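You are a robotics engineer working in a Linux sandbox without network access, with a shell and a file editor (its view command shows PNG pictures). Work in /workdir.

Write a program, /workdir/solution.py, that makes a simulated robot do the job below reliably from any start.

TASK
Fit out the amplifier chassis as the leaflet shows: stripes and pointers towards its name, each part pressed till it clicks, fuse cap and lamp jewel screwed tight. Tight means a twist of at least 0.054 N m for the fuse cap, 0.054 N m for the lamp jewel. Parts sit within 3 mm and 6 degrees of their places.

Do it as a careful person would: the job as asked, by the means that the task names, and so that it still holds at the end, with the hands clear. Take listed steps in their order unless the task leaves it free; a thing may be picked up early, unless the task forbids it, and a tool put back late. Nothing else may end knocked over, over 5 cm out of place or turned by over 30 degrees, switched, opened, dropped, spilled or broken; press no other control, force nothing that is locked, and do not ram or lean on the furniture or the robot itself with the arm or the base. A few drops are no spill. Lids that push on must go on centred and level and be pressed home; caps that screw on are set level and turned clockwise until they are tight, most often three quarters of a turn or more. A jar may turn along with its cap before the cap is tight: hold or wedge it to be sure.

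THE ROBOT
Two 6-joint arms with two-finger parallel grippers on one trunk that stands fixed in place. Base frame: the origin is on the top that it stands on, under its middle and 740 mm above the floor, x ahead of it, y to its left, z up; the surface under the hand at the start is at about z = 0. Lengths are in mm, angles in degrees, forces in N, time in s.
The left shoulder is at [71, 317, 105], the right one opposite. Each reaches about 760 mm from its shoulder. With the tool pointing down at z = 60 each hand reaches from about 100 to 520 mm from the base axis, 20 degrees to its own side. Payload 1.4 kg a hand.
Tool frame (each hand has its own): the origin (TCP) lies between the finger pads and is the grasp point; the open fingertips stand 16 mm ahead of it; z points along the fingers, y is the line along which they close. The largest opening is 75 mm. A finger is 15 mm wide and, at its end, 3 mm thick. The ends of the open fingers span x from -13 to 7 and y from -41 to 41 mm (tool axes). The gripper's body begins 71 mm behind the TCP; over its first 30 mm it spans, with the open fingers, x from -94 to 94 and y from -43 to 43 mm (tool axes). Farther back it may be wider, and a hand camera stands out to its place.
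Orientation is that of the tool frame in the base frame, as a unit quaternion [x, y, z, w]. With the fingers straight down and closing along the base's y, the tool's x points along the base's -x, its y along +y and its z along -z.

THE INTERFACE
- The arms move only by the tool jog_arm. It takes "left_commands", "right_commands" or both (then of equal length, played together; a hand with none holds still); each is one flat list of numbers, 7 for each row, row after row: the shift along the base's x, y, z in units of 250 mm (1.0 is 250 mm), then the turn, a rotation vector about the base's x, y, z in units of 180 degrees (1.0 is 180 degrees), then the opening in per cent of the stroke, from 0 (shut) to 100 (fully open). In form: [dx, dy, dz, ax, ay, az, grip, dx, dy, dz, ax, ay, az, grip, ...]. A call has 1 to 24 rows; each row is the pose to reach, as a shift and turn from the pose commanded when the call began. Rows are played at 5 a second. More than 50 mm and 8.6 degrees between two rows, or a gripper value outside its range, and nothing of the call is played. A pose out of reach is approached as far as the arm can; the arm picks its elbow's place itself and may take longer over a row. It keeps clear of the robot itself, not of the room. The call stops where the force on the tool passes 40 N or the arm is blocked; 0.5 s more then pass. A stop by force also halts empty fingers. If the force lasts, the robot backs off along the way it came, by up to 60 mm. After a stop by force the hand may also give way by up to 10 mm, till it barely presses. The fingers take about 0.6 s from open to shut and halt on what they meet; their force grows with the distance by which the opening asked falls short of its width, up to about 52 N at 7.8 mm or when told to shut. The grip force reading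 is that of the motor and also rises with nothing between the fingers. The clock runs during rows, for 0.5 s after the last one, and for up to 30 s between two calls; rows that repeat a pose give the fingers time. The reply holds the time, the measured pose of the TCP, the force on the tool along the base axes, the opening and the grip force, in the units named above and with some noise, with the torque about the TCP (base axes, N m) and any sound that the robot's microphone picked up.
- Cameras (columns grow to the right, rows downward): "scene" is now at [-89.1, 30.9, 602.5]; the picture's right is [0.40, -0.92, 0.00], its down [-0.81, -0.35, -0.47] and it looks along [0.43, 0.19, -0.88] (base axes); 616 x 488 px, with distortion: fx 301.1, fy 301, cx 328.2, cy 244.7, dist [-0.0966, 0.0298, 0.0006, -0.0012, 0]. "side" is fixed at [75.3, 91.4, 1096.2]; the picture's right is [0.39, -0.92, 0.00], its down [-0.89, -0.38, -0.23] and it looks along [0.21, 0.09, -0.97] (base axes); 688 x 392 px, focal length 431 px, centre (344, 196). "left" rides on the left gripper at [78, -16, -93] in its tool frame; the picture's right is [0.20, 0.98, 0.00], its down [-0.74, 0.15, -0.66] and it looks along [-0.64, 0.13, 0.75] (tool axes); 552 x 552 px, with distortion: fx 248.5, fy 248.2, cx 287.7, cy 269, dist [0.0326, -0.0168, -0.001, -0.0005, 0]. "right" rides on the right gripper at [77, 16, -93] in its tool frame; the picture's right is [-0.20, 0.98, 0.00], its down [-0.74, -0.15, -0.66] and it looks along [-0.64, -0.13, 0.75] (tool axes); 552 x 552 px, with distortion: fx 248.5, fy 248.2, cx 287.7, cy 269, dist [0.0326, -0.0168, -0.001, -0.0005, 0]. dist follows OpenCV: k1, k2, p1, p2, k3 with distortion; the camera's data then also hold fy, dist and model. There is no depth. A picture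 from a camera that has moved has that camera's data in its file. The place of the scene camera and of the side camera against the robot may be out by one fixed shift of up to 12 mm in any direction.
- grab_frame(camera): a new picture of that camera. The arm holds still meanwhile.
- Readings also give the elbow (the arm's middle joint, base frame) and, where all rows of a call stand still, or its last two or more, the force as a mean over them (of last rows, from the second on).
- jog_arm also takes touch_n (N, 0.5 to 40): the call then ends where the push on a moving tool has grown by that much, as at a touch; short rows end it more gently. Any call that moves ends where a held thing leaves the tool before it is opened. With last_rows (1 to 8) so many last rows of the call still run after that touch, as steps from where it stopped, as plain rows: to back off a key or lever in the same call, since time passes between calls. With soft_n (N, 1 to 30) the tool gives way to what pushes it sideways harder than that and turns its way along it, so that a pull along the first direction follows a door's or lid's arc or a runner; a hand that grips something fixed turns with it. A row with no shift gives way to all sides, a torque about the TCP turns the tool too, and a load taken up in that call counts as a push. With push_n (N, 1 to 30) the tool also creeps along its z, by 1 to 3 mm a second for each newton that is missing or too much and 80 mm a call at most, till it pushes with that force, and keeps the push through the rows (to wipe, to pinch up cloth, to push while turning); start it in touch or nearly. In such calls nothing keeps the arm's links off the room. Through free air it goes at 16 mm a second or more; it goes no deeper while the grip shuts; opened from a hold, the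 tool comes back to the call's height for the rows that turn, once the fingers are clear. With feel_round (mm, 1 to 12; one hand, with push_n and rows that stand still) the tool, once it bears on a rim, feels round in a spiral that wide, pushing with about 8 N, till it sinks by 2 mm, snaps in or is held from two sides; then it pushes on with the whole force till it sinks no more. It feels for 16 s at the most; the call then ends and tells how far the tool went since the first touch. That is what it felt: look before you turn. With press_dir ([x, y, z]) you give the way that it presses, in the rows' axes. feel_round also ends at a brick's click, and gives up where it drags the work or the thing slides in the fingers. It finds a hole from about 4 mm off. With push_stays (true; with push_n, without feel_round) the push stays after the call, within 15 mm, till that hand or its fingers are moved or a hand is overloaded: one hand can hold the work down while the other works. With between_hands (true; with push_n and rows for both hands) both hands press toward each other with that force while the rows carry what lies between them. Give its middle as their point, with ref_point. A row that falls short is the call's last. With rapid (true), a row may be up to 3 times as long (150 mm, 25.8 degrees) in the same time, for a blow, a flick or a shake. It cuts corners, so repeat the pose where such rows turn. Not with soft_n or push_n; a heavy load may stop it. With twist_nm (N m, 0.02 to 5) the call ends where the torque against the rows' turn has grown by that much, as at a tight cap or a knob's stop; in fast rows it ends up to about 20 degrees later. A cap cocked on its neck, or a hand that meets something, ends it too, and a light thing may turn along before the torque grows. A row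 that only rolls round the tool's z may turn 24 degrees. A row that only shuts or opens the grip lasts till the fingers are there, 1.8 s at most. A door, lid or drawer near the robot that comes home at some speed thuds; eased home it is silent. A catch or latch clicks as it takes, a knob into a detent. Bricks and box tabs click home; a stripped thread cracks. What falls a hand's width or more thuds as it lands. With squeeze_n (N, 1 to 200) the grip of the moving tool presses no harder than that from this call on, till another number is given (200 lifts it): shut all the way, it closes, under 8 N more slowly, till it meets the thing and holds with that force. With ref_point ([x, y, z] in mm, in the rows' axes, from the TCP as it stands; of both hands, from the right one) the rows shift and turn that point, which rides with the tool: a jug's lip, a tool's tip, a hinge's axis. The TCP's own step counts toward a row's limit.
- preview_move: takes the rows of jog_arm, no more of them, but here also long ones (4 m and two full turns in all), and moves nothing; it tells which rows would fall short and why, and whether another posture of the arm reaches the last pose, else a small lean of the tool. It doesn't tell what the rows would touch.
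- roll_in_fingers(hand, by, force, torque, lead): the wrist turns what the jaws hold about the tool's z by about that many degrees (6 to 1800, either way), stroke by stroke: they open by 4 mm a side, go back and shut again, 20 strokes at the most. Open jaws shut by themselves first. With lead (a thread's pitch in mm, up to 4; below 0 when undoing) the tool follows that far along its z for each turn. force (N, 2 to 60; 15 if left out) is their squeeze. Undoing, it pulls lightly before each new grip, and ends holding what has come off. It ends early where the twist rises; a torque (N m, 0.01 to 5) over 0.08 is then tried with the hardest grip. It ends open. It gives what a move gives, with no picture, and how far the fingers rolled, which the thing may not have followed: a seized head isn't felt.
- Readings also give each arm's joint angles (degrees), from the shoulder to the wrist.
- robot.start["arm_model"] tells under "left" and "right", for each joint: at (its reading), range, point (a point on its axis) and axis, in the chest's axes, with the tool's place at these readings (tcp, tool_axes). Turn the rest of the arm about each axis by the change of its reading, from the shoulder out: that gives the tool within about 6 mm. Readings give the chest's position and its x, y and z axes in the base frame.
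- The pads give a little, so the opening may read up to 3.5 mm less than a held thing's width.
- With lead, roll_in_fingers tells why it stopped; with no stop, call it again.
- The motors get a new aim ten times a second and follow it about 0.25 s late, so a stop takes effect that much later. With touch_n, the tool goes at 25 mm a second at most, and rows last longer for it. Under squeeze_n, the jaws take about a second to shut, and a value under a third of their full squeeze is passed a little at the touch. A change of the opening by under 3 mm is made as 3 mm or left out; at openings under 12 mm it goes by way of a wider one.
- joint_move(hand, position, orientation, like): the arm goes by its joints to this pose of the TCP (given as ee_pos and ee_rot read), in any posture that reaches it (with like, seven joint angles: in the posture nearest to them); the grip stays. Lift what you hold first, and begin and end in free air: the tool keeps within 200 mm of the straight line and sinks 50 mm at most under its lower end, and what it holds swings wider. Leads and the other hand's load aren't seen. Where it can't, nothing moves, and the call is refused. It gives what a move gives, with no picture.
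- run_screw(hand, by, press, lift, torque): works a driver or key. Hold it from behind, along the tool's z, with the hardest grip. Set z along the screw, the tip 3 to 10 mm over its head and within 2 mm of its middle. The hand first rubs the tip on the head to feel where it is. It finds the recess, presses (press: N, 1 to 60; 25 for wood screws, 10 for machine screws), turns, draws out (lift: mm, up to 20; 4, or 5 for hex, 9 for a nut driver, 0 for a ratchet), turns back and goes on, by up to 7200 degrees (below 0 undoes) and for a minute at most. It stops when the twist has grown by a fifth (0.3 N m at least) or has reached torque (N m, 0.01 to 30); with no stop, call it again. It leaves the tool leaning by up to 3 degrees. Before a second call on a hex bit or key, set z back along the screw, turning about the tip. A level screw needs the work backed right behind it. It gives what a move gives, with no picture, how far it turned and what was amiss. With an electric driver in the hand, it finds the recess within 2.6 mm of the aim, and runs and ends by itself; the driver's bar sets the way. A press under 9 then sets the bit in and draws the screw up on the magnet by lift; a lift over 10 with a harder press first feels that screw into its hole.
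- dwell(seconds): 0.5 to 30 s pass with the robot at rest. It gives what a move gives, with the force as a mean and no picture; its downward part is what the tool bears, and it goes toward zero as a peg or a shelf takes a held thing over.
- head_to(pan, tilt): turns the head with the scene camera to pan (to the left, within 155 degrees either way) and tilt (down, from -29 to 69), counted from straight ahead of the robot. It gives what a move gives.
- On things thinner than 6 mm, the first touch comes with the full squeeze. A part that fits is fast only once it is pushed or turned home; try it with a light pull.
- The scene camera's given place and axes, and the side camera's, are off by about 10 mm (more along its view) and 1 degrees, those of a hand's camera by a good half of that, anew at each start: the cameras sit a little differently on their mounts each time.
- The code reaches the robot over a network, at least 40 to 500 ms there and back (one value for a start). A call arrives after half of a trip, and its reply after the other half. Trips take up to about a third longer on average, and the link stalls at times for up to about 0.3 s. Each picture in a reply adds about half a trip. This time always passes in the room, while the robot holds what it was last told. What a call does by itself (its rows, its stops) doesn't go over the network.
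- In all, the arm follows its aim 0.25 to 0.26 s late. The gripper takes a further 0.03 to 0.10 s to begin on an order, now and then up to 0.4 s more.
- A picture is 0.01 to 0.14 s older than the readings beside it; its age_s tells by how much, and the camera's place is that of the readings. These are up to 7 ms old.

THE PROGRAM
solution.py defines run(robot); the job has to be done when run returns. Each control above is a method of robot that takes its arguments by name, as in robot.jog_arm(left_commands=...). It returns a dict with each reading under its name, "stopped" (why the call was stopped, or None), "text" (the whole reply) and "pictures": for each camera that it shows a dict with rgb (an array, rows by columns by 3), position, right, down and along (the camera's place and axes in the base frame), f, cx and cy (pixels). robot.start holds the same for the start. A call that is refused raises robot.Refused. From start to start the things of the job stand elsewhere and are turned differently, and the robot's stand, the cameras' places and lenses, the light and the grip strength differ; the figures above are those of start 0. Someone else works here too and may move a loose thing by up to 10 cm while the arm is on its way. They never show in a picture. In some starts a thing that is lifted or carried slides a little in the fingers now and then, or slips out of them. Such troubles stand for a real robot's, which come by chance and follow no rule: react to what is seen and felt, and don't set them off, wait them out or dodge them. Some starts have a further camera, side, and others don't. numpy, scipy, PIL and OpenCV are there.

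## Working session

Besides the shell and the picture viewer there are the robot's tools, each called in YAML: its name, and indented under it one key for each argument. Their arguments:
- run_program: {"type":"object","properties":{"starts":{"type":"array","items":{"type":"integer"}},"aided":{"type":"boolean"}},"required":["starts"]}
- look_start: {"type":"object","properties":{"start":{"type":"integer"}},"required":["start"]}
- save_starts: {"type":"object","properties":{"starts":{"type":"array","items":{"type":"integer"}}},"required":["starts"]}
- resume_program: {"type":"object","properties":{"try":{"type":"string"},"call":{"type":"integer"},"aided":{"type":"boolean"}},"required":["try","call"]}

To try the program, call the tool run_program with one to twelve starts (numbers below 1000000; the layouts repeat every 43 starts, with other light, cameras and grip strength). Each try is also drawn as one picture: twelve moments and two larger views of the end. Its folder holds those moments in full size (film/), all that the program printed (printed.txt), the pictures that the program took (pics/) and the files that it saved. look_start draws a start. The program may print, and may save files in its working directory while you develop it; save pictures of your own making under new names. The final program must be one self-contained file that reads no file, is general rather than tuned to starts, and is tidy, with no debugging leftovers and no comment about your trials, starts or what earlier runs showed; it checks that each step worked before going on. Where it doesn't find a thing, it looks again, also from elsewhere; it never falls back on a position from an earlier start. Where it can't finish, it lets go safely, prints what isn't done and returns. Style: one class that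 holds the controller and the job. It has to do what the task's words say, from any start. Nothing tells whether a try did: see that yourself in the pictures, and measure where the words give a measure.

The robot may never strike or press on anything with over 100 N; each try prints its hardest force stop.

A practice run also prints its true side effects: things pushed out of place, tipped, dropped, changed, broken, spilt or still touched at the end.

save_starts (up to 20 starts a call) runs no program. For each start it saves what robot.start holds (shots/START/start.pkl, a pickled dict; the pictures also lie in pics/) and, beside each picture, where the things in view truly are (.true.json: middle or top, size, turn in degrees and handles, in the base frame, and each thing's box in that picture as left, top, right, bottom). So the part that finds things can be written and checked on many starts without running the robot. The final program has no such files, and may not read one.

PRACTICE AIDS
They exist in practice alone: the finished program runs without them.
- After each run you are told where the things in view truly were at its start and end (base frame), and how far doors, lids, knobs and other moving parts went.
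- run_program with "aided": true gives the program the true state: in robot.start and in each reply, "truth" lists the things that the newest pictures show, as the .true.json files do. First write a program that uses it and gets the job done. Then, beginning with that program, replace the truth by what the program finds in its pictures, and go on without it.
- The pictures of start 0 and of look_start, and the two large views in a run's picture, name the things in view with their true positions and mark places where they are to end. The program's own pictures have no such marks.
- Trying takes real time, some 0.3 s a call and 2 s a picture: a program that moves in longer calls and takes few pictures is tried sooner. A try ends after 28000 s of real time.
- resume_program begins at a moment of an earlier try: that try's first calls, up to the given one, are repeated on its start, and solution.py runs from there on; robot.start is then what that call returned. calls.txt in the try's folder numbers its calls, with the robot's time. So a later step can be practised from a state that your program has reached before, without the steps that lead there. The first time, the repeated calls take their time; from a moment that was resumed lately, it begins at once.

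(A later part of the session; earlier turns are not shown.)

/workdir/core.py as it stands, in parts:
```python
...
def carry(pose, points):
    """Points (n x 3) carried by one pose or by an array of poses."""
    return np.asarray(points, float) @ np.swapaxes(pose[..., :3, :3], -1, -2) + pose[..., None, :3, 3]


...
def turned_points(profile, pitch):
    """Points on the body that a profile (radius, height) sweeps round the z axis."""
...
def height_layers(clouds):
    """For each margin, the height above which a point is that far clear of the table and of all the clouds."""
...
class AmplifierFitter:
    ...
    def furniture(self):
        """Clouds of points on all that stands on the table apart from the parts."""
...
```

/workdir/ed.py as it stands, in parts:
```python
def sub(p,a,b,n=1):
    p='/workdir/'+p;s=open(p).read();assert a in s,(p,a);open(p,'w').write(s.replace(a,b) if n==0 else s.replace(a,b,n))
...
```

```bash
cd /workdir && cat src/i_hand.py src/j_job.py
```

```text
    # ------------------------------------------------------------ handling a part

    def holds(self, hand):
        return self.reply[hand + "_opening"] > max(self.held[hand].kind.width - 7, 2.5)

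    def pick(self, move):
        """Takes a part and lifts it clear of its holder."""
        hand, part, kind = move.hand, move.part, move.part.kind
        tool, planned = part.pose @ move.grasp, part.pose
        self.set_opening(hand, kind.opening)
        self.travel(hand, self.joints_for(hand, tool @ shift(0, 0, -move.retreat)))
        for attempt in range(5):
            self.settle(hand)
            view = self.steady_view(hand)
            if not self.measure(part, [view]) and not part.trusted:
                self.lose(part)
                self.glide(hand, tool @ shift(0, 0, -move.retreat))
                raise Setback(f"a {kind.name} is not where it was")
            turned = heading((inverse(planned) @ part.pose)[:3, 0])
            if attempt == 0 and (abs(turned) > 20 or np.linalg.norm((part.pose - planned)[:3, 3]) > 6):
                raise Setback(f"a {kind.name} stands otherwise than it seemed")
            tool = part.pose @ turn("z", -turned) @ move.grasp
            part.tried += [] if attempt else [tool]
            if attempt and (np.abs((inverse(view.tool) @ tool)[:3, 3]) < np.multiply((1.2, 1.5, 1.2), attempt)).all():
                break
            self.glide(hand, tool @ inverse(view.wobble))
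        self.set_opening(hand, 0, squeeze_n=kind.squeeze)
        self.held[hand] = part
        if not self.holds(hand) or self.reply[hand + "_opening"] > 2 * kind.radius + 2:
            self.let_go(hand, move.retreat)
            self.lose(part)
            raise Setback(f"the {hand} hand did not get hold of a {kind.name}")
        part.in_hand = inverse(view.tool) @ part.pose
        part.in_hand = shift(0, -part.in_hand[1, 3], 0) @ part.in_hand
        if not (move.spot.final and kind.pointed):
            move.yaw += turned
        self.clicked, rise = bool(part.spot and part.spot.final), part.sunk + RISE
        part.sunk, part.spot, part.slid = 0, None, False
        part.lost_at, part.rejected, part.tried = [], [], []
        part.shaky = part.lay = not is_upright(part.pose)
        self.glide(hand, shift(0, 0, rise) @ tool @ inverse(view.wobble), 6)
        self.rise(hand, RISE)
        self.back_out(hand)

    def let_go(self, hand, retreat):
        """Opens the fingers and draws them back."""
        part, self.held[hand] = self.held[hand], None
        self.set_opening(hand, part.kind.opening)
        self.glide(hand, self.true_tool(hand, self.aimed_joints(hand)) @ shift(0, 0, -retreat))

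    def measure_held(self, hand, view, turn_counts):
        """Measures how a part sits in the fingers: as before, unless it has clearly slid along its axis or tipped."""
        part = self.held[hand]
        kind, gripped, local = part.kind, view.tool @ part.in_hand, inverse(part.in_hand)
        frame = gripped @ shift(0, 0, local[2, 3]) @ turn("z", heading(local[:3, 1]) - 90)
        within = inverse(frame) @ gripped
        ends = lambda pose: project(view, carry(pose, [(0, 0, kind.stem * bool(kind.holder)), (0, 0, kind.height)]))
        shown = lambda pose: len(self.part_outline(view, part, pose, kind)[0]) + 1
        self.prepare([view], part)

        def fit(start, spread, reaches, penalty):
            part.pose, support = self.fit_part(part, start @ within, [view], spread, start, reaches=reaches)
            support *= min(shown(part.pose) / shown(gripped), 1) ** 0.5
            stripe = self.stripe_scores(part, view, np.arange(-12, 13, 3))[0].max() if kind.stripe and part.turn_known else 0
            return support + 0.1 * self.paint_scores(kind, part.pose[None], [view])[0] + 0.4 * stripe - penalty, part.pose

        fits = [fit(frame @ shift(0, 0, z), (0.3, 0.3, 3, 0.2, 0.3, 0), (6, 2), kind.blur) for z in range(-24, 13, 6)]
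        if part.shaky:
            aside = 3 if part.lay else 1
            spread = np.array((aside, 1e-3, 4, 1e-3, 10, 1e-3))
            painted = to_pose(search(lambda steps: self.paint_scores(kind, frame @ to_pose(steps) @ within, [view])
                                     - 0.01 * ((steps / spread) ** 2).sum(1), spread, 4, 600))
            for start in (painted, *turn("y", np.arange(-24, 25, 8))):
                fits.append(fit(frame @ start, (aside, 0, 4, 0, 5, 0), (12, 5, 2), 0.1 if part.lay else 0.12))
        firm = fit(frame, (0.3, 0.3, 0.3, 0.2, 0.3, 0), (3, 2), 0)[0]
        score, part.pose = max(fits, key=lambda found: found[0])
        self.dbg = firm, score, np.linalg.norm(ends(part.pose) - ends(gripped), axis=1).max()
        if score > firm and np.linalg.norm(ends(part.pose) - ends(gripped), axis=1).max() > 4:
            part.slid, part.turn_known = True, False
        else:
            part.pose = gripped
        part.in_hand = inverse(view.tool) @ part.pose
        if turn_counts:
            self.find_turn(part, [view])
            if not part.turn_known:
                raise Setback(f"it does not show how a {kind.name} is turned")
            part.in_hand = inverse(view.tool) @ part.pose

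    def sight_goal(self, hand, spot, yaw):
        """Looks at the held part and its spot; returns the tool's pose at which it is at home there."""
        part = self.held[hand]
        self.settle(hand)
        view = self.steady_view(hand)
        if not self.holds(hand):
            raise Setback(f"a {part.kind.name} has slipped out of the fingers")
        self.measure_held(hand, view, spot.final and part.kind.pointed)
        goal = self.where(spot) @ turn("z", yaw)
        if spot.fixture and (spot.landmark != "chassis" or view.marks < 4):
            expected = self.fixture_pose(spot)
            seen, support = self.fit_part(spot.fixture, expected, [view], (1.5, 1.5, 1.5, 0, 0, 0), reaches=(7, 2.5))
            self.dbg_holder = support
            if support > 0.45:
                goal = seen @ inverse(expected) @ goal
        return goal @ inverse(part.in_hand) @ inverse(view.wobble)

    def lower(self, hand, tool, top, bottom):
        """Lowers the held part with a slight wobble; returns how far above its goal it stays."""
        count = 4 * int(min(top - bottom, 40) / 4)
        heights = [*np.linspace(top, bottom, count + 2), bottom, bottom]
        wobble = np.outer([1, 1, -1, -1] * (count // 4) + [0.5, -0.5, 0, 0], DITHER)
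        self.play(hand, self.joints_for(hand, shift(0, 0, heights) @ tool) + wobble)
        return self.foot_gap(hand, self.held[hand], tool)[2]

    def foot_gap(self, hand, part, tool):
        """How far a part's foot is from where it would be with the tool at a pose."""
        return ((self.tool(hand) - tool) @ part.in_hand)[:3, 3]

    def press(self, hand, part, tool):
        """Presses a part straight down, harder and harder, till it clicks, leans or slides in the fingers.

        Pins that don't sink under a light push stand beside their holes; they are not forced."""
        joints = self.joints_for(hand, tool)
        lead = GIVE * self.levers(hand, joints, part.in_hand[:3, 3])
        forces = np.arange(part.kind.push + 13)
        forces = forces[self.strain(hand, joints, joints + np.outer(forces, lead)) < 1.05]
        forces = np.linspace(0, forces[-1], int(forces[-1] / 6.4) + 2)
        aside, top = np.zeros(2), -np.inf
        try:
            for before, force in zip(forces, forces[1:]):
                gap = self.foot_gap(hand, part, tool)
                top = max(top, gap[2])
                beside = part.kind.holder and before > 10 and top - gap[2] < 1.6
                if self.clicked or beside or np.linalg.norm(gap[:2]) > 4 + 0.3 * before or gap[2] < -7:
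                    break
                aside -= gap[:2]
                part.shaky |= force > 15
                joints = self.joints_for(hand, shift(*aside, 0) @ tool)
                self.play(hand, joints + np.outer([*np.linspace(before, force, 7)[1:], force], lead))
        finally:
            eased = shift(0, 0, min(self.foot_gap(hand, part, tool)[2], 0)) @ tool
            self.follow(hand, [self.joints_for(hand, eased)], 8)
        return self.clicked

    def press_on_top(self, hand, part, tool):
        """Presses a part that stands on its seat home with the fingertips."""
        tips = carry(tool, [(0, 0, 16)])[0]
        tool = shift(*carry(part.pose, [(0, 0, part.kind.height + 1)])[0] - tips) @ tool
        part.in_hand = inverse(tool) @ part.pose
        self.set_opening(hand, 13)
        self.travel(hand, self.joints_for(hand, shift(0, 0, RISE) @ tool))
        self.settle(hand)
        self.glide(hand, tool, 6)
        self.clicked = False
        part.spot.done = self.press(hand, part, tool)
        self.rise(hand, 2 * RISE)

    def feel_height(self, hand, spot, tool):
        """Touches a holder's top with the held part's foot; returns the tool's height at which the part is at home in it."""
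        steps = np.outer([1, -1], tool[:3, 1]) * min(spot.fixture.kind.radius, 11.5)
        places = shift(*steps[:, :2].T, 0) @ tool
        beside = places[clearance(self.obstacles(hand), shift(0, 0, spot.sunk + 2) @ places, self.hand_points(hand)).argmax()]
        self.glide(hand, shift(0, 0, spot.sunk + RISE) @ beside, 6)
        error = self.lower(hand, beside, spot.sunk + RISE, spot.sunk - 10) - (spot.sunk - 1)
        self.glide(hand, shift(0, 0, spot.sunk + error + 6) @ beside, 6)
        return tool[2, 3] + error

    def put(self, hand, spot, yaw, retreat):
        """Puts the held part into a spot, presses it home if that is its seat, and lets go."""
        part = self.held[hand]
        kind, rest, snaps = part.kind, part.kind.rest * spot.final, spot.final and part.kind.push > 0
        above = lambda height: shift(0, 0, spot.sunk + height) @ tool
        tool = self.where(spot) @ turn("z", yaw) @ inverse(part.in_hand)
        waits = self.joints_for(hand, above(np.array([2, 1.5, 1]) * RISE))
        self.travel(hand, waits[self.joint_room(hand, waits).clip(None, 1.5).argmax()])
        tool, felt = self.sight_goal(hand, spot, yaw), None
        for offset in np.array(PECKS, float):
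            if part.slid and clearance(self.obstacles(hand), tool, gripper_points(self.reply[hand + "_opening"])) < -1.5:
                raise Setback(f"a {kind.name} sits too badly in the fingers")
            if felt is None and spot.sunk and not spot.final and (part.lay or part.slid):
                felt = tool[2, 3] = self.feel_height(hand, spot, tool)
            self.glide(hand, above(4), 6)
            tool = self.sight_goal(hand, spot, yaw)
            if felt is not None:
                tool[2, 3], offset = felt, 2 * offset
            tool = shift(*turn("z", heading(tool[:3, 1]) - 90)[:3, :2] @ offset) @ tool
            self.glide(hand, above(3), 6)
            self.clicked = False
            height = self.lower(hand, tool, spot.sunk + 3, rest - (5 if spot.sunk or part.lay else 2))
            if not spot.sunk or height - rest < (4.5 if snaps else min(4 if spot.final else 6, (spot.sunk - rest) / 2)):
                if not snaps or self.press(hand, part, tool) or kind.holder is None:
                    break
            askew = spot.final and np.linalg.norm(self.foot_gap(hand, part, tool)[:2]) > 5
            self.glide(hand, above(6), 6)
            if askew:
                raise Setback(f"a {kind.name} is pushed aside at its place")
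        else:
            raise Setback(f"a {kind.name} does not go into its place")
        part.pose = self.where(spot) @ turn("z", yaw)
        if not snaps:
            self.glide(hand, shift(0, 0, height - 1) @ tool)
        if spot.landmark in HANDS:
            self.set_landmark(spot.landmark, self.place(spot.landmark))
        self.note_support(part)
        self.let_go(hand, retreat)
        spot.done = self.clicked if snaps else spot.final and not kind.screwed
        if snaps and not spot.done:
            self.press_on_top(hand, part, tool)

    def set_aside(self, hand):
        """Stands or lays the held part wherever the hand can put it down as it holds it."""
        part, layers = self.held[hand], self.obstacles(hand)
        part.pose, part.slid, part.turn_known = self.tool(hand) @ part.in_hand, True, False
        grasps = SimpleNamespace(tool=turn("z", AZIMUTHS)[None] @ inverse(part.in_hand), cost=np.zeros(1), retreat=np.full(1, 35))
        as_held = part.pose - shift(*part.pose[:2, 3], carry(part.pose, part.kind.cloud)[:, 2].min()) + np.eye(4)
        for pose in (None, part.kind.lying, as_held):
            spots = self.stands(part, layers) if pose is None else self.berths(part, layers, pose)
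            costs = np.array([self.grasp_costs(hand, part.kind, grasps, self.where(spot), layers, spot.sunk + RISE)[0] for spot in spots])
            if np.isfinite(costs).any():
                best, azimuth = np.unravel_index((costs + self.rng.uniform(0, 3, costs.shape)).argmin(), costs.shape)
                self.put(hand, spots[best], AZIMUTHS[azimuth], grasps.retreat[0])
                return self.check(part, hand)
        raise Setback(f"there is no place to put a {part.kind.name} down")

    def screw(self, part):
        """Turns a cap that rests on its thread clockwise, stroke by stroke, till two strokes meet a clear twist."""
        kind, seat = part.kind, part.spot
        style = np.flatnonzero(kind.grasps.tilt == 0)[0]
        options = []
        for hand in HANDS:
            costs = self.grasp_costs(hand, kind, kind.grasps, self.where(seat), self.obstacles(hand, [part]), RISE)[style]
            for steps, first in product(range(4, 13), range(len(costs))):
                options.append((np.roll(costs, -first)[:steps + 1].max() - 0.6 * steps, hand, AZIMUTHS[first], 10 * steps))
        cost, hand, end, stroke = min(options)
        if not np.isfinite(cost):
            raise Setback(f"no hand has room to turn the {kind.name}")
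        retreat = kind.grasps.retreat[style]

        def tool(angle, height):
            return shift(0, 0, height) @ self.where(seat) @ turn("z", end + angle) @ kind.grasps.tool[style, 0]

        self.set_opening(hand, kind.opening)
        self.travel(hand, self.joints_for(hand, tool(stroke, kind.rest + retreat)))
        self.settle(hand)
        view = self.steady_view(hand)
        if not self.measure(part, [view]):
            self.lose(part)
            raise Setback(f"the {kind.name} is not on its thread")
        joints = lambda angles, height: self.joints_for(hand, tool(angles, height) @ inverse(view.wobble))
        self.glide(hand, tool(stroke, kind.rest) @ inverse(view.wobble))
        twists, marks = [], np.linspace(stroke, 0, int(stroke / 25) + 2)
        while not seat.done and len(twists) * stroke < MOST_TURNS * 360:
            height = kind.rest * max(1 - len(twists) * stroke / 720, 0) + 1
            self.follow(hand, joints(marks[::-1] if twists else marks[:1], height))
            self.settle(hand, 1.2)
            self.set_opening(hand, 0, squeeze_n=kind.squeeze)
            moments = []
            for start, stop in zip(marks, marks[1:]):
                self.follow(hand, joints(np.linspace(start, stop, 3)[1:], height - 7))
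                moments.append(self.reply[hand + "_moment"][2])
            self.follow(hand, joints(marks[-1:], height))
            self.set_opening(hand, kind.opening)
            twists.append(np.array(moments))
            twist = np.array(twists[-2:]) - np.median(twists[:2])
            seat.done = len(twists) > 2 and min(*twist.max(1), np.median(twist[-1])) > TIGHT
        self.glide(hand, tool(0, retreat))
        if not seat.done:
            raise Setback(f"the {kind.name} does not come tight")

    # ------------------------------------------------------------ the job

    def lay_out(self):
        """Lists the parts, their holders and their seats, the seats in the leaflet's order."""
        shapes = {name: make_shape(((0, 0), (radius, 0), (radius, height), (0, height)), (height,))
                  for name, (radius, height) in FIXTURES.items()}

        def fixture(name, x, y, z):
            return name and SimpleNamespace(name=name, kind=shapes[name], local=shift(x, y, z), sunk=0)

        for kind in self.kinds.values():
            for x, y, z in kind.seats:
                self.seats.append(make_spot("chassis", shift(x, y, z), kind.stem, fixture(kind.socket, x, y, 0), kind))
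            for tray, x, y, z in kind.slots:
                holder = fixture(kind.holder, x, y, TRAY_FLOOR)
                slot = make_spot(tray, shift(x, y, z), TRAY_FLOOR + holder.kind.height + 1 - z if holder else 0, holder)
                self.holders += [slot] if holder else []
                self.parts.append(SimpleNamespace(kind=kind, slot=slot, pose=None, turn_known=False, lost_at=[], rejected=[], tried=[]))

    def spot_chassis(self):
        """The chassis' rough pose from the scene camera; the head looks round if it doesn't show at once."""
        score, chassis = self.find_chassis(self.grab("scene"))
        for pan, tilt in product((20, 45, -10, 70, -40), (60, 50)):
            if score < 0.37:
                self.take_reply(self.robot.head_to(pan=pan, tilt=tilt))
                score, chassis = max((score, chassis), self.find_chassis(self.grab("scene")), key=lambda found: found[0])
        return chassis

    def survey(self):
        """Finds the chassis, calibrates both arms on it and finds the parts that are in their places on the trays."""
        self.forget()
        chassis = self.spot_chassis()
        self.set_landmark("chassis", chassis)
        for hand, side in HANDS.items():
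            self.set_landmark(hand, chassis @ shift(0, -side * TRAY_OFFSET, -CHASSIS_TOP))
        self.lay_out()
        self.unseen = [carry(chassis, box_points(*box, top, top, 1.3)) for *box, top in UNSEEN]
        for hand in HANDS:
            self.hand_view(hand)
            self.rise(hand, 45)
        views = []
        for hand, point, distance in SURVEY:
            for _ in range(3):
                try:
                    views.append(self.look_at(hand, carry(self.chassis, [point])[0], distance, views[-3:]))
                    break
                except Setback as setback:
                    print(setback)
        self.anchor_again(views)
        if any(sum(view.marks for view in views if view.hand == hand) < 8 for hand in HANDS):
            raise Setback("the hands' cameras do not find the chassis")
        self.unseen = []
        near = lambda part: [view for view in views if view.hand == part.slot.landmark][-5:]
        for part in self.parts:
            part.pose = self.where(part.slot)
            self.note_support(part)
        for part in self.parts:
            if not self.measure(part, near(part), 0.36):
                self.lose(part)
        self.surveyed = True
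        for part in self.parts:
            if part.pose is None:
                self.locate(part, near(part))

    def open_seats(self):
        """The empty seats of the first of the leaflet's steps that isn't done; within a step their order is free."""
        steps = ([seat for seat in self.seats if seat.kind.name in names and not seat.done] for names in LEAFLET)
        return next(filter(None, steps), [])

    def loose_parts(self):
        return [part for part in self.parts if not is_seated(part)]

    def advance(self, seats):
        """Makes one move towards filling one of these seats."""
        self.recover()
        for part in self.loose_parts():
            if part.pose is None:
                self.locate(part)
        for part in self.loose_parts():
            if any(part.kind is seat.kind for seat in seats) and is_upright(part.pose):
                if part.spot and part.spot.final and part.kind.screwed:
                    return self.screw(part)
                if part.kind.pointed and not part.inspected:
                    part.inspected = True
                    self.inspect(part)
        move = self.choose_move(seats)
        if move is None:
            for part in self.loose_parts():
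                if part.kind is seats[0].kind:
                    part.rejected += [middle(part)] if part.trusted else []
                    self.lose(part)
            raise Setback(f"no hand can bring a {seats[0].kind.name} to its place")
        self.pick(move)
        self.put(move.hand, move.spot, move.yaw, move.retreat)
        self.check(move.part, move.hand)

    def check(self, part, hand):
        """Looks whether a part that was just let go has stayed, unless a click has told so."""
        if not (is_seated(part) and part.kind.push):
            self.take_reply(self.robot.dwell(seconds=0.5))
            if not self.measure(part, [self.steady_view(hand)]) and not is_seated(part):
                self.lose(part)
                raise Setback(f"a {part.kind.name} did not stay where it was put")

    def unseat(self):
        """Notes that a part has come out of its seat again: the one that is nearest to a hand."""
        seated = [part for part in self.parts if part.kind.push and is_seated(part)]
        if seated:
            part = min(seated, key=lambda part: min(np.linalg.norm((part.pose - self.tool(hand))[:2, 3]) for hand in HANDS))
            part.spot.done = False
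            self.lose(part)

    def recover(self):
        """After a setback: draws the hands clear, and puts down what they still hold."""
        for hand in HANDS:
            part = self.held[hand]
            if part is not None and not self.holds(hand):
                self.held[hand], part.pose = None, self.tool(hand) @ part.in_hand
                self.lose(part)
            self.back_out(hand)
            if self.held[hand] is not None:
                self.set_aside(hand)

    def persist(self, action, finished, tries):
        """Repeats an action till it has done its work; setbacks make the plans vary."""
        for _ in range(tries):
            if finished():
                break
            try:
                action()
                self.doubt /= 2
            except Setback as setback:
                print(setback)
                self.doubt = min(self.doubt + 1.5, 8)
                for side in HANDS if self.surveyed else ():
                    self.set_landmark(side, self.place(side))
        return finished()

    def withdraw(self):
        self.recover()
        for hand in HANDS:
            self.travel(hand, PARKED)

    def fit_out(self):
        filled = lambda: sum(seat.done for seat in self.seats)
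        for count in range(filled() + 1, len(self.seats) + 1):
            if not self.persist(lambda: self.advance(self.open_seats()), lambda: filled() >= count, MOST_MOVES):
                break
        self.persist(self.withdraw, lambda: all(map(self.is_parked, HANDS)) and not any(self.held.values()), 6)

    def work(self):
        if self.persist(self.survey, lambda: self.surveyed, 3):
            self.fit_out()
        missing = [seat.kind.name for seat in self.seats if not seat.done]
        print("not fitted: " + ", ".join(missing) if missing else "the chassis is fitted out")
```

```bash
cd /workdir && cat src/h_move.py; sed -n 1,45p src/e_plan.py; cat t53.py t54.py; cat devjob.py
```

```text
    # ------------------------------------------------------------ choosing a move

    def where(self, spot):
        """Pose of a part that is at home in a spot."""
        return self.place(spot.landmark) @ spot.local

    def fixture_pose(self, spot):
        return self.place(spot.landmark) @ spot.fixture.local

    def grasp_costs(self, hand, kind, grasps, pose, layers, rise, push=0.0):
        """What each grasp of a part at this pose costs; infinite if it can't be made.

        The hand comes and goes along its fingers, the part goes straight up or down by the rise."""
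        tools = pose @ grasps.tool
        costs = np.full(tools.shape[:2], np.inf)
        near = (tools[..., 2, 2] < 0.2) & (carry(tools, kind.hand[::7])[..., 2].min(-1) > 0)
        near[near] = self.joint_room(hand, self.joints_for(hand, tools[near])) > 1.5
        tools, style = tools[near], np.nonzero(near)[0]
        stations = np.stack([*(tools @ shift(0, 0, -share * grasps.retreat[style]) for share in (0, 0.5, 1)),
                             shift(0, 0, rise / 2) @ tools, shift(0, 0, rise) @ tools], 1)
        joints = self.joints_for(hand, stations)
        room, strain = self.joint_room(hand, joints).min(1), 0
        if push:
            pushing = joints[:, 0] + (push + 6) * GIVE * self.levers(hand, joints[:, 0], inverse(grasps.tool[near])[:, :3, 3])
            camera = carry(self.links(hand, pushing)[-1], box_points(*HAND_BOXES[2], 35)) - self.base[hand]
            room, strain = np.minimum(room, self.joint_room(hand, pushing)), self.strain(hand, joints[:, 0], pushing)
            room[(np.linalg.norm(camera[..., :2], axis=-1).min(1) < 62) | (strain > 1.05)] = -1
        margin = np.where(room > 1.5, MARGINS[-1], -99.0)
        for k, points in enumerate([kind.hand, *[gripper_points(kind.opening)] * 2, kind.hand, kind.hand]):
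            margin[margin >= 0] = np.minimum(margin[margin >= 0], clearance(layers, stations[margin >= 0, k], points))
        cost = 10 / (1 + margin.clip(0) / 1.5) + 4 / (1 + room.clip(0) / 4) + grasps.cost[style] + 5 * strain ** 3
        costs[near] = np.where(margin >= 0, cost + self.doubt * self.rng.uniform(size=len(cost)), np.inf)
        return costs

    def has_room(self, kind, spot, layers):
        """Whether a part fits into a spot and can be lowered into it."""
        pose = self.where(spot)
        body = carry(pose, kind.hull)
        body = body[(kind.hull[:, 2] > spot.sunk + 4) & (body[:, 2] > self.ground(pose[None, :3, 3])[0] + 6)]
        return not len(body) or clearance(layers, np.eye(4), body) >= 2

    def free_spots(self, part, layers, poses):
        """Some bare places, well apart, where a part could rest in one of these poses."""
        spots, lying = [], len(poses) > 1
        grid = carry(self.chassis, level_grid((-30, 30, 0), 160, 480, 10).reshape(-1, 3))
        grid[:, 2] = self.ground(grid)
        bare = layers[-1][map_cells(grid)] < grid[:, 2] + MARGINS[-1] + 1
        for step in MARGINS[-1] * turn("z", np.arange(0, 360, 45))[:, :3, 0]:
            bare &= self.ground(grid + step) == grid[:, 2]
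        grid = grid[bare]
        near = part.pose[:3, 3] if lying else (part.pose[:3, 3] + self.chassis[:3, 3]) / 2
        for _ in range(7 if lying else 14):
            if not len(grid):
                break
            point = grid[np.linalg.norm(grid - near, axis=1).argmin()]
            grid = grid[np.linalg.norm(grid - point, axis=1) > 65]
            spots += [make_spot("chassis", inverse(self.chassis) @ shift(*point) @ pose) for pose in poses]
        return spots

    def stands(self, part, layers):
        """The spots in which a part can stand for a while."""
        if part.kind.holder is None:
            spots = self.free_spots(part, layers, [np.eye(4)])
        else:
            spots = [holder for holder in self.holders if suits(holder, part)]
        return [spot for spot in spots if self.has_room(part.kind, spot, layers)]

    def berths(self, part, layers, pose):
        """The spots in which a part can be laid down in a pose, whichever way it then points."""
        spots = self.free_spots(part, layers, turn("z", np.arange(0, 360, 30)) @ pose)
        return [spot for spot in spots if self.has_room(part.kind, spot, layers)]

    def plan_move(self, part, seat):
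        """The first of the moves that take a part to a seat best, directly or by way of other spots, or None."""
        kind, count = part.kind, len(AZIMUTHS)
        ways = kind.grasps if is_upright(part.pose) else kind.side_grasps
        layers = {hand: self.obstacles(hand, [part]) for hand in HANDS}

        def costs(pose, sunk, push=0.0):
            return np.array([self.grasp_costs(hand, kind, ways, pose, layers[hand], sunk + RISE, push) for hand in HANDS])

        def stop(spot, grasps, onward):
            return SimpleNamespace(spot=spot, grasps=grasps, onward=onward)

        here = costs(part.pose, part.sunk)
        for tried in part.tried:
            gaps = inverse(tried) @ part.pose @ ways.tool
            here += FAILED * ((np.linalg.norm(gaps[..., :3, 3], axis=-1) < 10) & (np.trace(gaps, axis1=-2, axis2=-1) > 3.9))
        onward = np.where((AZIMUTHS == 0) | (not (kind.pointed and seat.final)), 0.0, np.inf)
        blind = BLIND * ways.blind * (seat.final and kind.holder is not None)
        stops = [stop(seat, costs(self.where(seat), seat.sunk, kind.push * seat.final) + blind, onward)]
        if kind.socket and not self.has_room(kind, seat, layers["left"]) or not np.isfinite(here).any():
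            return None
        best = None
        for detours in range(4):
            if detours:
                spots = self.stands(part, layers["left"])
                if detours > 1 and not is_upright(part.pose):
                    spots = self.berths(part, layers["left"], kind.lying)
                for spot, later in product(spots, [list(stops)]):
                    grasps, onward = costs(self.where(spot), spot.sunk), np.full(count, np.inf)
                    for after in later if np.isfinite(grasps).any() else ():
                        moves = turn_costs(grasps, after.grasps).min((0, 1, 2))
                        onward = np.minimum(onward, turn_costs(moves, after.onward).min(0) + DETOUR)
                    stops.append(stop(spot, grasps, onward))
            for option in stops:
                if option.spot.final and kind.pointed and not part.turn_known:
                    continue
                onward = option.onward
                if kind.pointed and not part.turn_known:
                    onward = onward.min() + is_upright(part.pose) * 10 * (1 - np.cos(np.radians(AZIMUTHS)))
                totals = turn_costs(here, option.grasps) + onward + 1e-3 * np.abs(wrapped(AZIMUTHS))
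                if totals.min() < (best.cost if best else np.inf):
                    hand, style, azimuth, swing = np.unravel_index(totals.argmin(), totals.shape)
                    best = SimpleNamespace(
                        cost=totals.min(), part=part, hand=list(HANDS)[hand], grasp=ways.tool[style, azimuth],
                        retreat=ways.retreat[style], spot=option.spot, yaw=AZIMUTHS[swing])
            if best and best.cost < 14 + 30 * detours:
                break
        return best

    def choose_move(self, seats):
        """The best next move towards filling one of these seats, or None."""
        moves, wanted = [], []
        for part in sorted(self.loose_parts(), key=lambda part: not is_upright(part.pose)):
            seat = next((seat for seat in seats if seat.kind is part.kind), None)
            if seat and (is_upright(part.pose) or not moves):
                wanted.append(part)
                moves += filter(None, [self.plan_move(part, seat)])
        move = min(moves, key=lambda move: move.cost, default=None)
        if move is None or move.cost > AWKWARD:
            return self.make_room(move.part if move else wanted[0], move is None) or move
        return move

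    def make_room(self, blocked, desperate):
        """A move that takes a neighbour out of the way of a part, or None."""
        def effort(without):
            return min(self.grasp_costs(hand, blocked.kind, blocked.kind.side_grasps, blocked.pose,
                                        self.obstacles(hand, without), RISE).min() for hand in HANDS)

        gap = lambda point: np.linalg.norm((point - middle(blocked))[:2])
        neighbours = [part for part in self.loose_parts() if part is not blocked and gap(middle(part)) < 140]
        efforts, now = [effort([blocked, part]) for part in neighbours], effort([blocked])
        for k in np.lexsort(([gap(middle(part)) for part in neighbours], efforts)):
            if desperate or efforts[k] < now - 3:
                part = neighbours[k]
                spots = self.stands(part, self.obstacles("left", [part]))
                moves = [self.plan_move(part, spot) for spot in spots if gap(self.where(spot)[:3, 3]) > 140]
                if any(moves):
                    return min(filter(None, moves), key=lambda move: move.cost)

    # ------------------------------------------------------------ keeping clear

    def leaflet(self, pitch):
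        """Points on the leaflet that leans behind the chassis."""
        points = box_points(185, 345, -330, 220, 0, 0, pitch)
        points[:, 2] = np.minimum((points[:, 0] - 175) * 2.2, 280) - CHASSIS_TOP
        return carry(self.chassis, points)

    def furniture(self):
        """Clouds of points on all that stands on the table apart from the parts."""
        clouds = [self.leaflet(1.3), *(carry(self.chassis, box_points(*box, top, top, 1.3)) for *box, top in FURNITURE)]
        for spot in self.seats + self.holders:
            if spot.fixture:
                clouds.append(carry(self.fixture_pose(spot), spot.fixture.kind.cloud))
        for tray in map(self.place, HANDS):
            x, y = TRAY_HALF
            floor = box_points(-x, x, -y, y, TRAY_FLOOR, TRAY_FLOOR, 1.3)
            floor[(np.abs(floor[:, :2]) > (x - 7, y - 7)).any(1), 2] = TRAY_RIM
            clouds.append(carry(tray, floor))
        clouds.append(turned_points([(55, 700), (0, 700)], 1.3))
        return clouds

    def obstacles(self, hand, without=()):
        """Height layers of everything that this hand must keep clear of."""
        clouds = self.furniture()
        for other, base in self.base.items():
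            radius, height = (62, 150) if other == hand else (100, 450)
            clouds.append(turned_points([(radius, height), (0, height)], 1.3) + [*base[:2], 0])
            clouds.append(box_points(*BASE_PLATE, 8, 8, 1.3) + [*base[:2], 0])
        for part in self.parts:
            if part.pose is not None and all(part is not other for other in (*without, *self.held.values())):
                clouds.append(carry(part.pose, part.kind.cloud))
        clouds += self.unseen
        return height_layers(clouds)

    def hand_points(self, hand):
        """Points on the hand and on what it holds, in the tool frame."""
        part = self.held[hand]
        if part is None:
            return gripper_points(self.opening[hand])
        return np.vstack([gripper_points(self.reply[hand + "_opening"]), carry(part.in_hand, part.kind.hull)])

    def route(self, hand, goal, layers):
        """Joint angles along a way to a goal that keeps well clear, or None."""
from rv import *
V=views(47,99,[451,455]);A=state(47,V[-1],99)
p=[p for p in A.parts if p.kind.name=='preamp valve' and p.pose is None][0]
import time;t=time.time()
last=A.chassis@shift(-76.8,390.2,-41);r=A.best_match(p,V,last,280);print(time.time()-t)
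A.best_match(p,V,r,30);print(time.time()-t)
from rv import *
import re,multiprocessing as mp,io
def one(job):
    run,st=job;d=rundir(run,st);out=[];prev=None
    allc=[w['call'] for w in pickle.load(open(d+'/views.pkl','rb'))]
    for l in open(d+'/log.txt'):
        if 'LOCATE' in l: prev=None
        m=re.match(r' *(\d+).*match (.*?) at \[(.*?)\] yaw (\S+) tilt (\S+) head (\S+) \| err \[(.*?)\] true yaw (\S+) tilt (\S+)',l)
        if m and prev:
            c=int(m[1]);cs=[x for x in allc if x<=c][-2:]
            if np.linalg.norm(np.array(m[7].split(),float))>40: continue
            V=views(run,st,cs);A=state(run,V[-1],st);A.file=io.StringIO()
            A.truth=V[0].truth+V[1].truth
            a=np.radians(float(prev[6]));T=A.chassis@shift(*np.array(prev[3].split(),float))@turn('z',float(prev[6]))@turn('y',float(prev[5]))
            p=min((p for p in A.parts if p.kind.name==m[2]),key=lambda p:0 if p.pose is None else np.linalg.norm((p.pose-T)[:3,3]))
            p.rejected=[];r=AmplifierFitter.best_match(A,p,V,T,30);t=A.true_of(p,r) if r is not None else None
            out.append(f'{run}:{st}/{c} {m[2][:5]} T{m[9]} old [{m[7]}] t{m[5]} new '+(f'{f1(t[1])} t{np.degrees(np.arccos(r[2,2])):.0f}' if t else 'None'))
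        if m: prev=m
    return out
jobs=[(r,int(d.split('start')[1])) for r in (38,40,46,47) for d in sorted(glob.glob(f'runs/{r:03d}_start*')) if glob.glob(d+'/views.pkl')]
with mp.Pool(2) as P: print('\n'.join(sum(P.map(one,jobs,1),[])))
"""development subclass: logs, compares with the truth, writes checkpoints"""
import sys; sys.path.insert(0,'/workdir')
from core import *
import core,pickle,time,traceback,os,glob
np.set_printoptions(precision=1,suppress=True,linewidth=200)
HT=dict(zip(KINDS,(74,88,98,58,64,32,20,25,20)))
class Proxy:
    def __init__(s,robot,n=0): s.r=robot;s.n=n;s.start=robot.start;s.Refused=robot.Refused
    def __getattr__(s,k):
        f=getattr(s.r,k)
        def call(**a):
            s.n+=1
            return f(**a)
        return call
def f1(a): return '['+' '.join(f'{x:.1f}' for x in np.ravel(a))+']'
class Dev(AmplifierFitter):
    SKIP=('robot','reply','log','file','t0','truth','stop_after')
    def __init__(s,robot,n=0):
        s.setup();super().__init__(Proxy(robot,n))
    def setup(s):
        s.log=[];s.t0=time.process_time();s.truth=None;s.file=open('log.txt','w',buffering=1);s.stop_after=None
    def say(s,*a): print(f'{s.robot.n:4d} {s.reply["time_s"]:5.0f}s',*a,file=s.file)
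    def grab(s,camera):
        r=s.robot.grab_frame(camera=camera);v=s.make_view(r['pictures'][camera]);v.truth=s.truth=r.get('truth');v.camera=camera;v.call=s.robot.n
        return v
    def locate(s,part,views=()):
        s.say('LOCATE',part.kind.name,f1(carry(inverse(s.chassis),[part.lost_at[-1][:3,3]])));super().locate(part,views)
    def best_match(s,part,*a):
        r=super().best_match(part,*a);s.say('  match',s.describe(part,r) if r is not None else None);return r
    def steady_view(s,h):
        v=super().steady_view(h);s.keep(v);return v
    def keep(s,v):
        w={k:x for k,x in vars(v).items() if k not in('gradients','grey','rgb','free','tints','open')}
        w['places']=list(s.places);w['parts']=[(p.kind.name,p.pose,getattr(p,'sunk',0)) for p in s.parts];s.log.append(w)
    def W(s):
        c=s.chassis[:3,3];return s.chassis@shift(-(290 if c[0]<315 else 340),-round(c[1]/50)*50,-50)
    def true_of(s,part,pose=None):
        pose=part.pose if pose is None else pose
        ts=[t for t in s.truth or () if t['name']==part.kind.name]
        if not ts or pose is None: return None
        c=carry(pose,[(0,0,HT[part.kind.name]/2)])[0]
        t=min(ts,key=lambda t:np.linalg.norm(carry(s.W(),[t['centre']])[0]-c))
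        return t,c-carry(s.W(),[t['centre']])[0]
    def describe(s,part,pose=None):
        pose=part.pose if pose is None else pose
        if pose is None: return 'nowhere'
        L=inverse(s.chassis)@pose;tilt=np.degrees(np.arccos(min(1,L[2,2])))
        out=f'{part.kind.name} at {f1(L[:3,3])} yaw {heading(L[:3,0]):.1f} tilt {tilt:.1f}'
        t=s.true_of(part,pose)
        if t: out+=(f' head {heading(L[:3,2]):.0f}' if tilt>20 else '')+f' | err {f1(t[1])} true yaw {wrapped(t[0]["yaw"]+90):.0f} tilt {t[0]["tilt"]} foot {t[0]["foot_top_z"][0]-50:.0f}'
        return out
    def play(s,h,joints,**o):
        try: super().play(h,joints,**o)
        finally:
            if getattr(s,'gaps',None) is not None: s.gaps.append((s.read[h]-s.links(h,np.array(joints)[-1])[-1])[:3,3])
            for l in s.reply['text'].split('\n'):
                if 'heard' in l or 'slid' in l or 'left the' in l: s.say('   !',l[:150])
    def settle(s,hand,*a):
        s.gaps=[]
        try: super().settle(hand,*a)
        finally:
            if len(s.gaps)>2: s.say('  settle',*map(f1,s.gaps),'q',f1(s.joints(hand)))
            s.gaps=None
    def judge(s,part,pose,views):
        r=super().judge(part,pose,views);s.last_sure='%.2f %.2f'%r[1:];return r
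    def measure(s,part,views,*a):
        ok=super().measure(part,views,*a);s.say('  measure',ok,s.last_sure,s.describe(part),'known' if part.turn_known else '','marks',views[-1].marks,'wob',f1(to_step(views[-1].wobble)));return ok
    def measure_held(s,hand,view,striped):
        p=s.held[hand];g=p.in_hand
        try: super().measure_held(hand,view,striped)
        finally: s.say('  held',s.describe(p),'sup %.2f %.2f apart %.1f'%s.dbg[:3],'SLID '+f1(to_step(inverse(g)@p.in_hand)) if np.abs((g-p.in_hand)[:3,3]).max()>0.1 else '','marks',view.marks,'wob',f1(to_step(view.wobble)))
    def plan_move(s,part,seat):
        t=time.process_time();m=super().plan_move(part,seat)
        if m:
            g=m.grasp;s.say(' plan',part.kind.name,f1((inverse(s.chassis)@part.pose)[:3,3]),f'{m.hand} cost {m.cost:.1f} tilt {np.degrees(np.arccos(-g[2,2])):.0f} az {heading(g[:3,1])-90:.0f} h {g[2,3]:.0f} yaw {m.yaw}','final' if m.spot.final else 'via '+f1((inverse(s.chassis)@s.where(m.spot))[:3,3]),f'{time.process_time()-t:.1f}s')
        else: s.say(' plan',part.kind.name,'NONE',f'{time.process_time()-t:.1f}s')
        return m
    def pick(s,m):
        s.say('PICK',m.hand,s.describe(m.part));super().pick(m);s.say('  opening',s.reply[m.hand+'_opening'])
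    def put(s,hand,spot,yaw,retreat):
        p=s.held[hand];d=getattr(s,'drops',{}).get(p.kind.name)
        if d:
            n=d.pop(0);goal=s.joints_for(hand,shift(0,0,spot.sunk+24)@s.where(spot)@turn('z',yaw)@inverse(p.in_hand))
            rows=s.spaced(hand,np.vstack([s.aimed_joints(hand),s.route(hand,goal,s.obstacles(hand))]),35)[:n]
            s.play(hand,rows);s.say('DROP',p.kind.name,f1((inverse(s.chassis)@s.tool(hand)@p.in_hand)[:3,3]))
            try: s.set_opening(hand,p.kind.opening)
            finally: s.opening[hand]=0;s.set_opening(hand,0)
            raise Setback('dropped on purpose')
        s.say('PUT',f1((inverse(s.chassis)@s.where(spot))[:3,3]),f'yaw {yaw:.0f}');super().put(hand,spot,yaw,retreat)
    def lower(s,hand,tool,top,bottom):
        r=super().lower(hand,tool,top,bottom);s.say('  lower',f1(s.foot_gap(hand,s.held[hand],tool)),'F',f1(s.reply[hand+'_contact_force']));return r
    def feel_height(s,hand,spot,tool):
        r=super().feel_height(hand,spot,tool);s.say('  felt %.1f'%(r-tool[2,3]));return r
    def foot_gap(s,hand,part,tool):
        r=super().foot_gap(hand,part,tool)
        if sys._getframe(1).f_code.co_name=='press': s.say('    gap',f1(r),'F',f1(s.reply[hand+'_contact_force']))
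        return r
    def press(s,hand,part,tool):
        if getattr(s,'weak',0) and s.held[hand] and part.kind.holder is None: return False
        r=super().press(hand,part,tool);s.say('  press',r,f1(super().foot_gap(hand,part,tool)));return r
    def sight_goal(s,hand,spot,yaw):
        s.dbg_holder=None;r=super().sight_goal(hand,spot,yaw)
        if s.dbg_holder is not None: s.say('  holder %.2f'%s.dbg_holder,spot.landmark)
        return r
    def set_opening(s,h,o,**k):
        if o>0 and sys._getframe(1).f_code.co_name=='screw': s.say('   stroke',f1(np.array(sys._getframe(1).f_locals.get('moments',[]))*100),'z',f1((inverse(s.chassis)@s.tool(h))[:3,3]),'open',s.reply[h+'_opening'])
        return super().set_opening(h,o,**k)
    def advance(s,seats):
        seat=seats[0]
        pickle.dump({k:x for k,x in vars(s).items() if k not in s.SKIP},open(f'ck{s.robot.n}.pkl','wb'))
        s.say('=== seat',next(k for k,x in enumerate(s.seats) if x is seat),seat.kind.name,f'cpu {time.process_time()-s.t0:.0f}')
        if s.stop_after is not None and s.seats[s.stop_after].done: raise SystemExit
        try: super().advance(seats)
        except Setback as e:
            s.say('SETBACK',e);s.count=getattr(s,'count',0)+1
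            if s.count>getattr(s,'most',8): raise SystemExit
            raise
    def go(s,what):
        try: what()
        except SystemExit: s.say('exit')
        except Exception: s.say(traceback.format_exc());print(traceback.format_exc()[-600:])
        finally:
            s.say('done',sum(x.done for x in s.seats),f'cpu {time.process_time()-s.t0:.0f}');print('done',sum(x.done for x in s.seats))
            pickle.dump(s.log,open('views.pkl','wb'))
def rundir(run,start=None): return sorted(glob.glob(f'/workdir/runs/{run:03d}_start{"*" if start is None else start}'))[0]
def restored(run,call,robot=None,start=None):
    A=Dev.__new__(Dev);A.setup();vars(A).update(pickle.load(open(f'{rundir(run,start)}/ck{call}.pkl','rb')))
    for n,k in A.kinds.items(): vars(k).update(vars(make_kind(n,KINDS[n])))
    A.doubt=getattr(A,'doubt',0);A.trim=getattr(A,'trim',{h:np.zeros(6) for h in HANDS});A.clicked=False
    for p in A.parts:
        p.inspected=getattr(p,'inspected',False);p.trusted=getattr(p,'trusted',False);p.lay=getattr(p,'lay',False);p.rejected=getattr(p,'rejected',[]);p.tried=getattr(p,'tried',[]);p.shaky=getattr(p,'shaky',p.lay)
        if not hasattr(p,'lost_at'): p.lost_at=[] if getattr(p,'last',None) is None or p.pose is not None else [p.last]
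    for h in A.holders+A.seats:
        if h.fixture: h.fixture.sunk=0
    if robot: A.robot=Proxy(robot,call);A.reply=robot.start
    else: A.robot=SimpleNamespace(n=call);A.reply={'time_s':0};A.file=sys.stdout
    return A
```

```bash
cd /workdir && cp -r src src_v7 && cat ed.py && cat > /tmp/e1.py <<'EOF'
import sys; sys.path.insert(0,'/workdir')
from ed import *
sub('src/e_plan.py','''    def furniture(self):
        """Clouds of points on all that stands on the table apart from the parts."""
''','''    def things(self, without):
        """Clouds of points on all that is known to stand on the table, apart from some parts."""
''')
sub('src/e_plan.py','''        clouds.append(turned_points([(55, 700), (0, 700)], 1.3))
        return clouds
''','''        for part in self.parts:
            if part.pose is not None and all(part is not other for other in (*without, *self.held.values())):
                clouds.append(carry(part.pose, part.kind.cloud))
        return clouds
''')
sub('src/e_plan.py','''        clouds = self.furniture()
''','''        clouds = [*self.things(without), *self.unseen, turned_points([(55, 700), (0, 700)], 1.3)]
''')
sub('src/e_plan.py','''        for part in self.parts:
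            if part.pose is not None and all(part is not other for other in (*without, *self.held.values())):
                clouds.append(carry(part.pose, part.kind.cloud))
        clouds += self.unseen
        return height_layers(clouds)
''','''        return height_layers(clouds)
''')
EOF
grep -n "furniture()" src/*.py *.py | grep -v "^core.py\|^solution.py"
```

```text
def sub(p,a,b,n=1):
    p='/workdir/'+p;s=open(p).read();assert a in s,(p,a);open(p,'w').write(s.replace(a,b) if n==0 else s.replace(a,b,n))
def between(p,a,b,new):
    p='/workdir/'+p;s=open(p).read();i=s.index(a);j=s.index(b,i) if b else len(s);open(p,'w').write(s[:i]+new+s[j:])
src/e_plan.py:26:        clouds = self.furniture()
```

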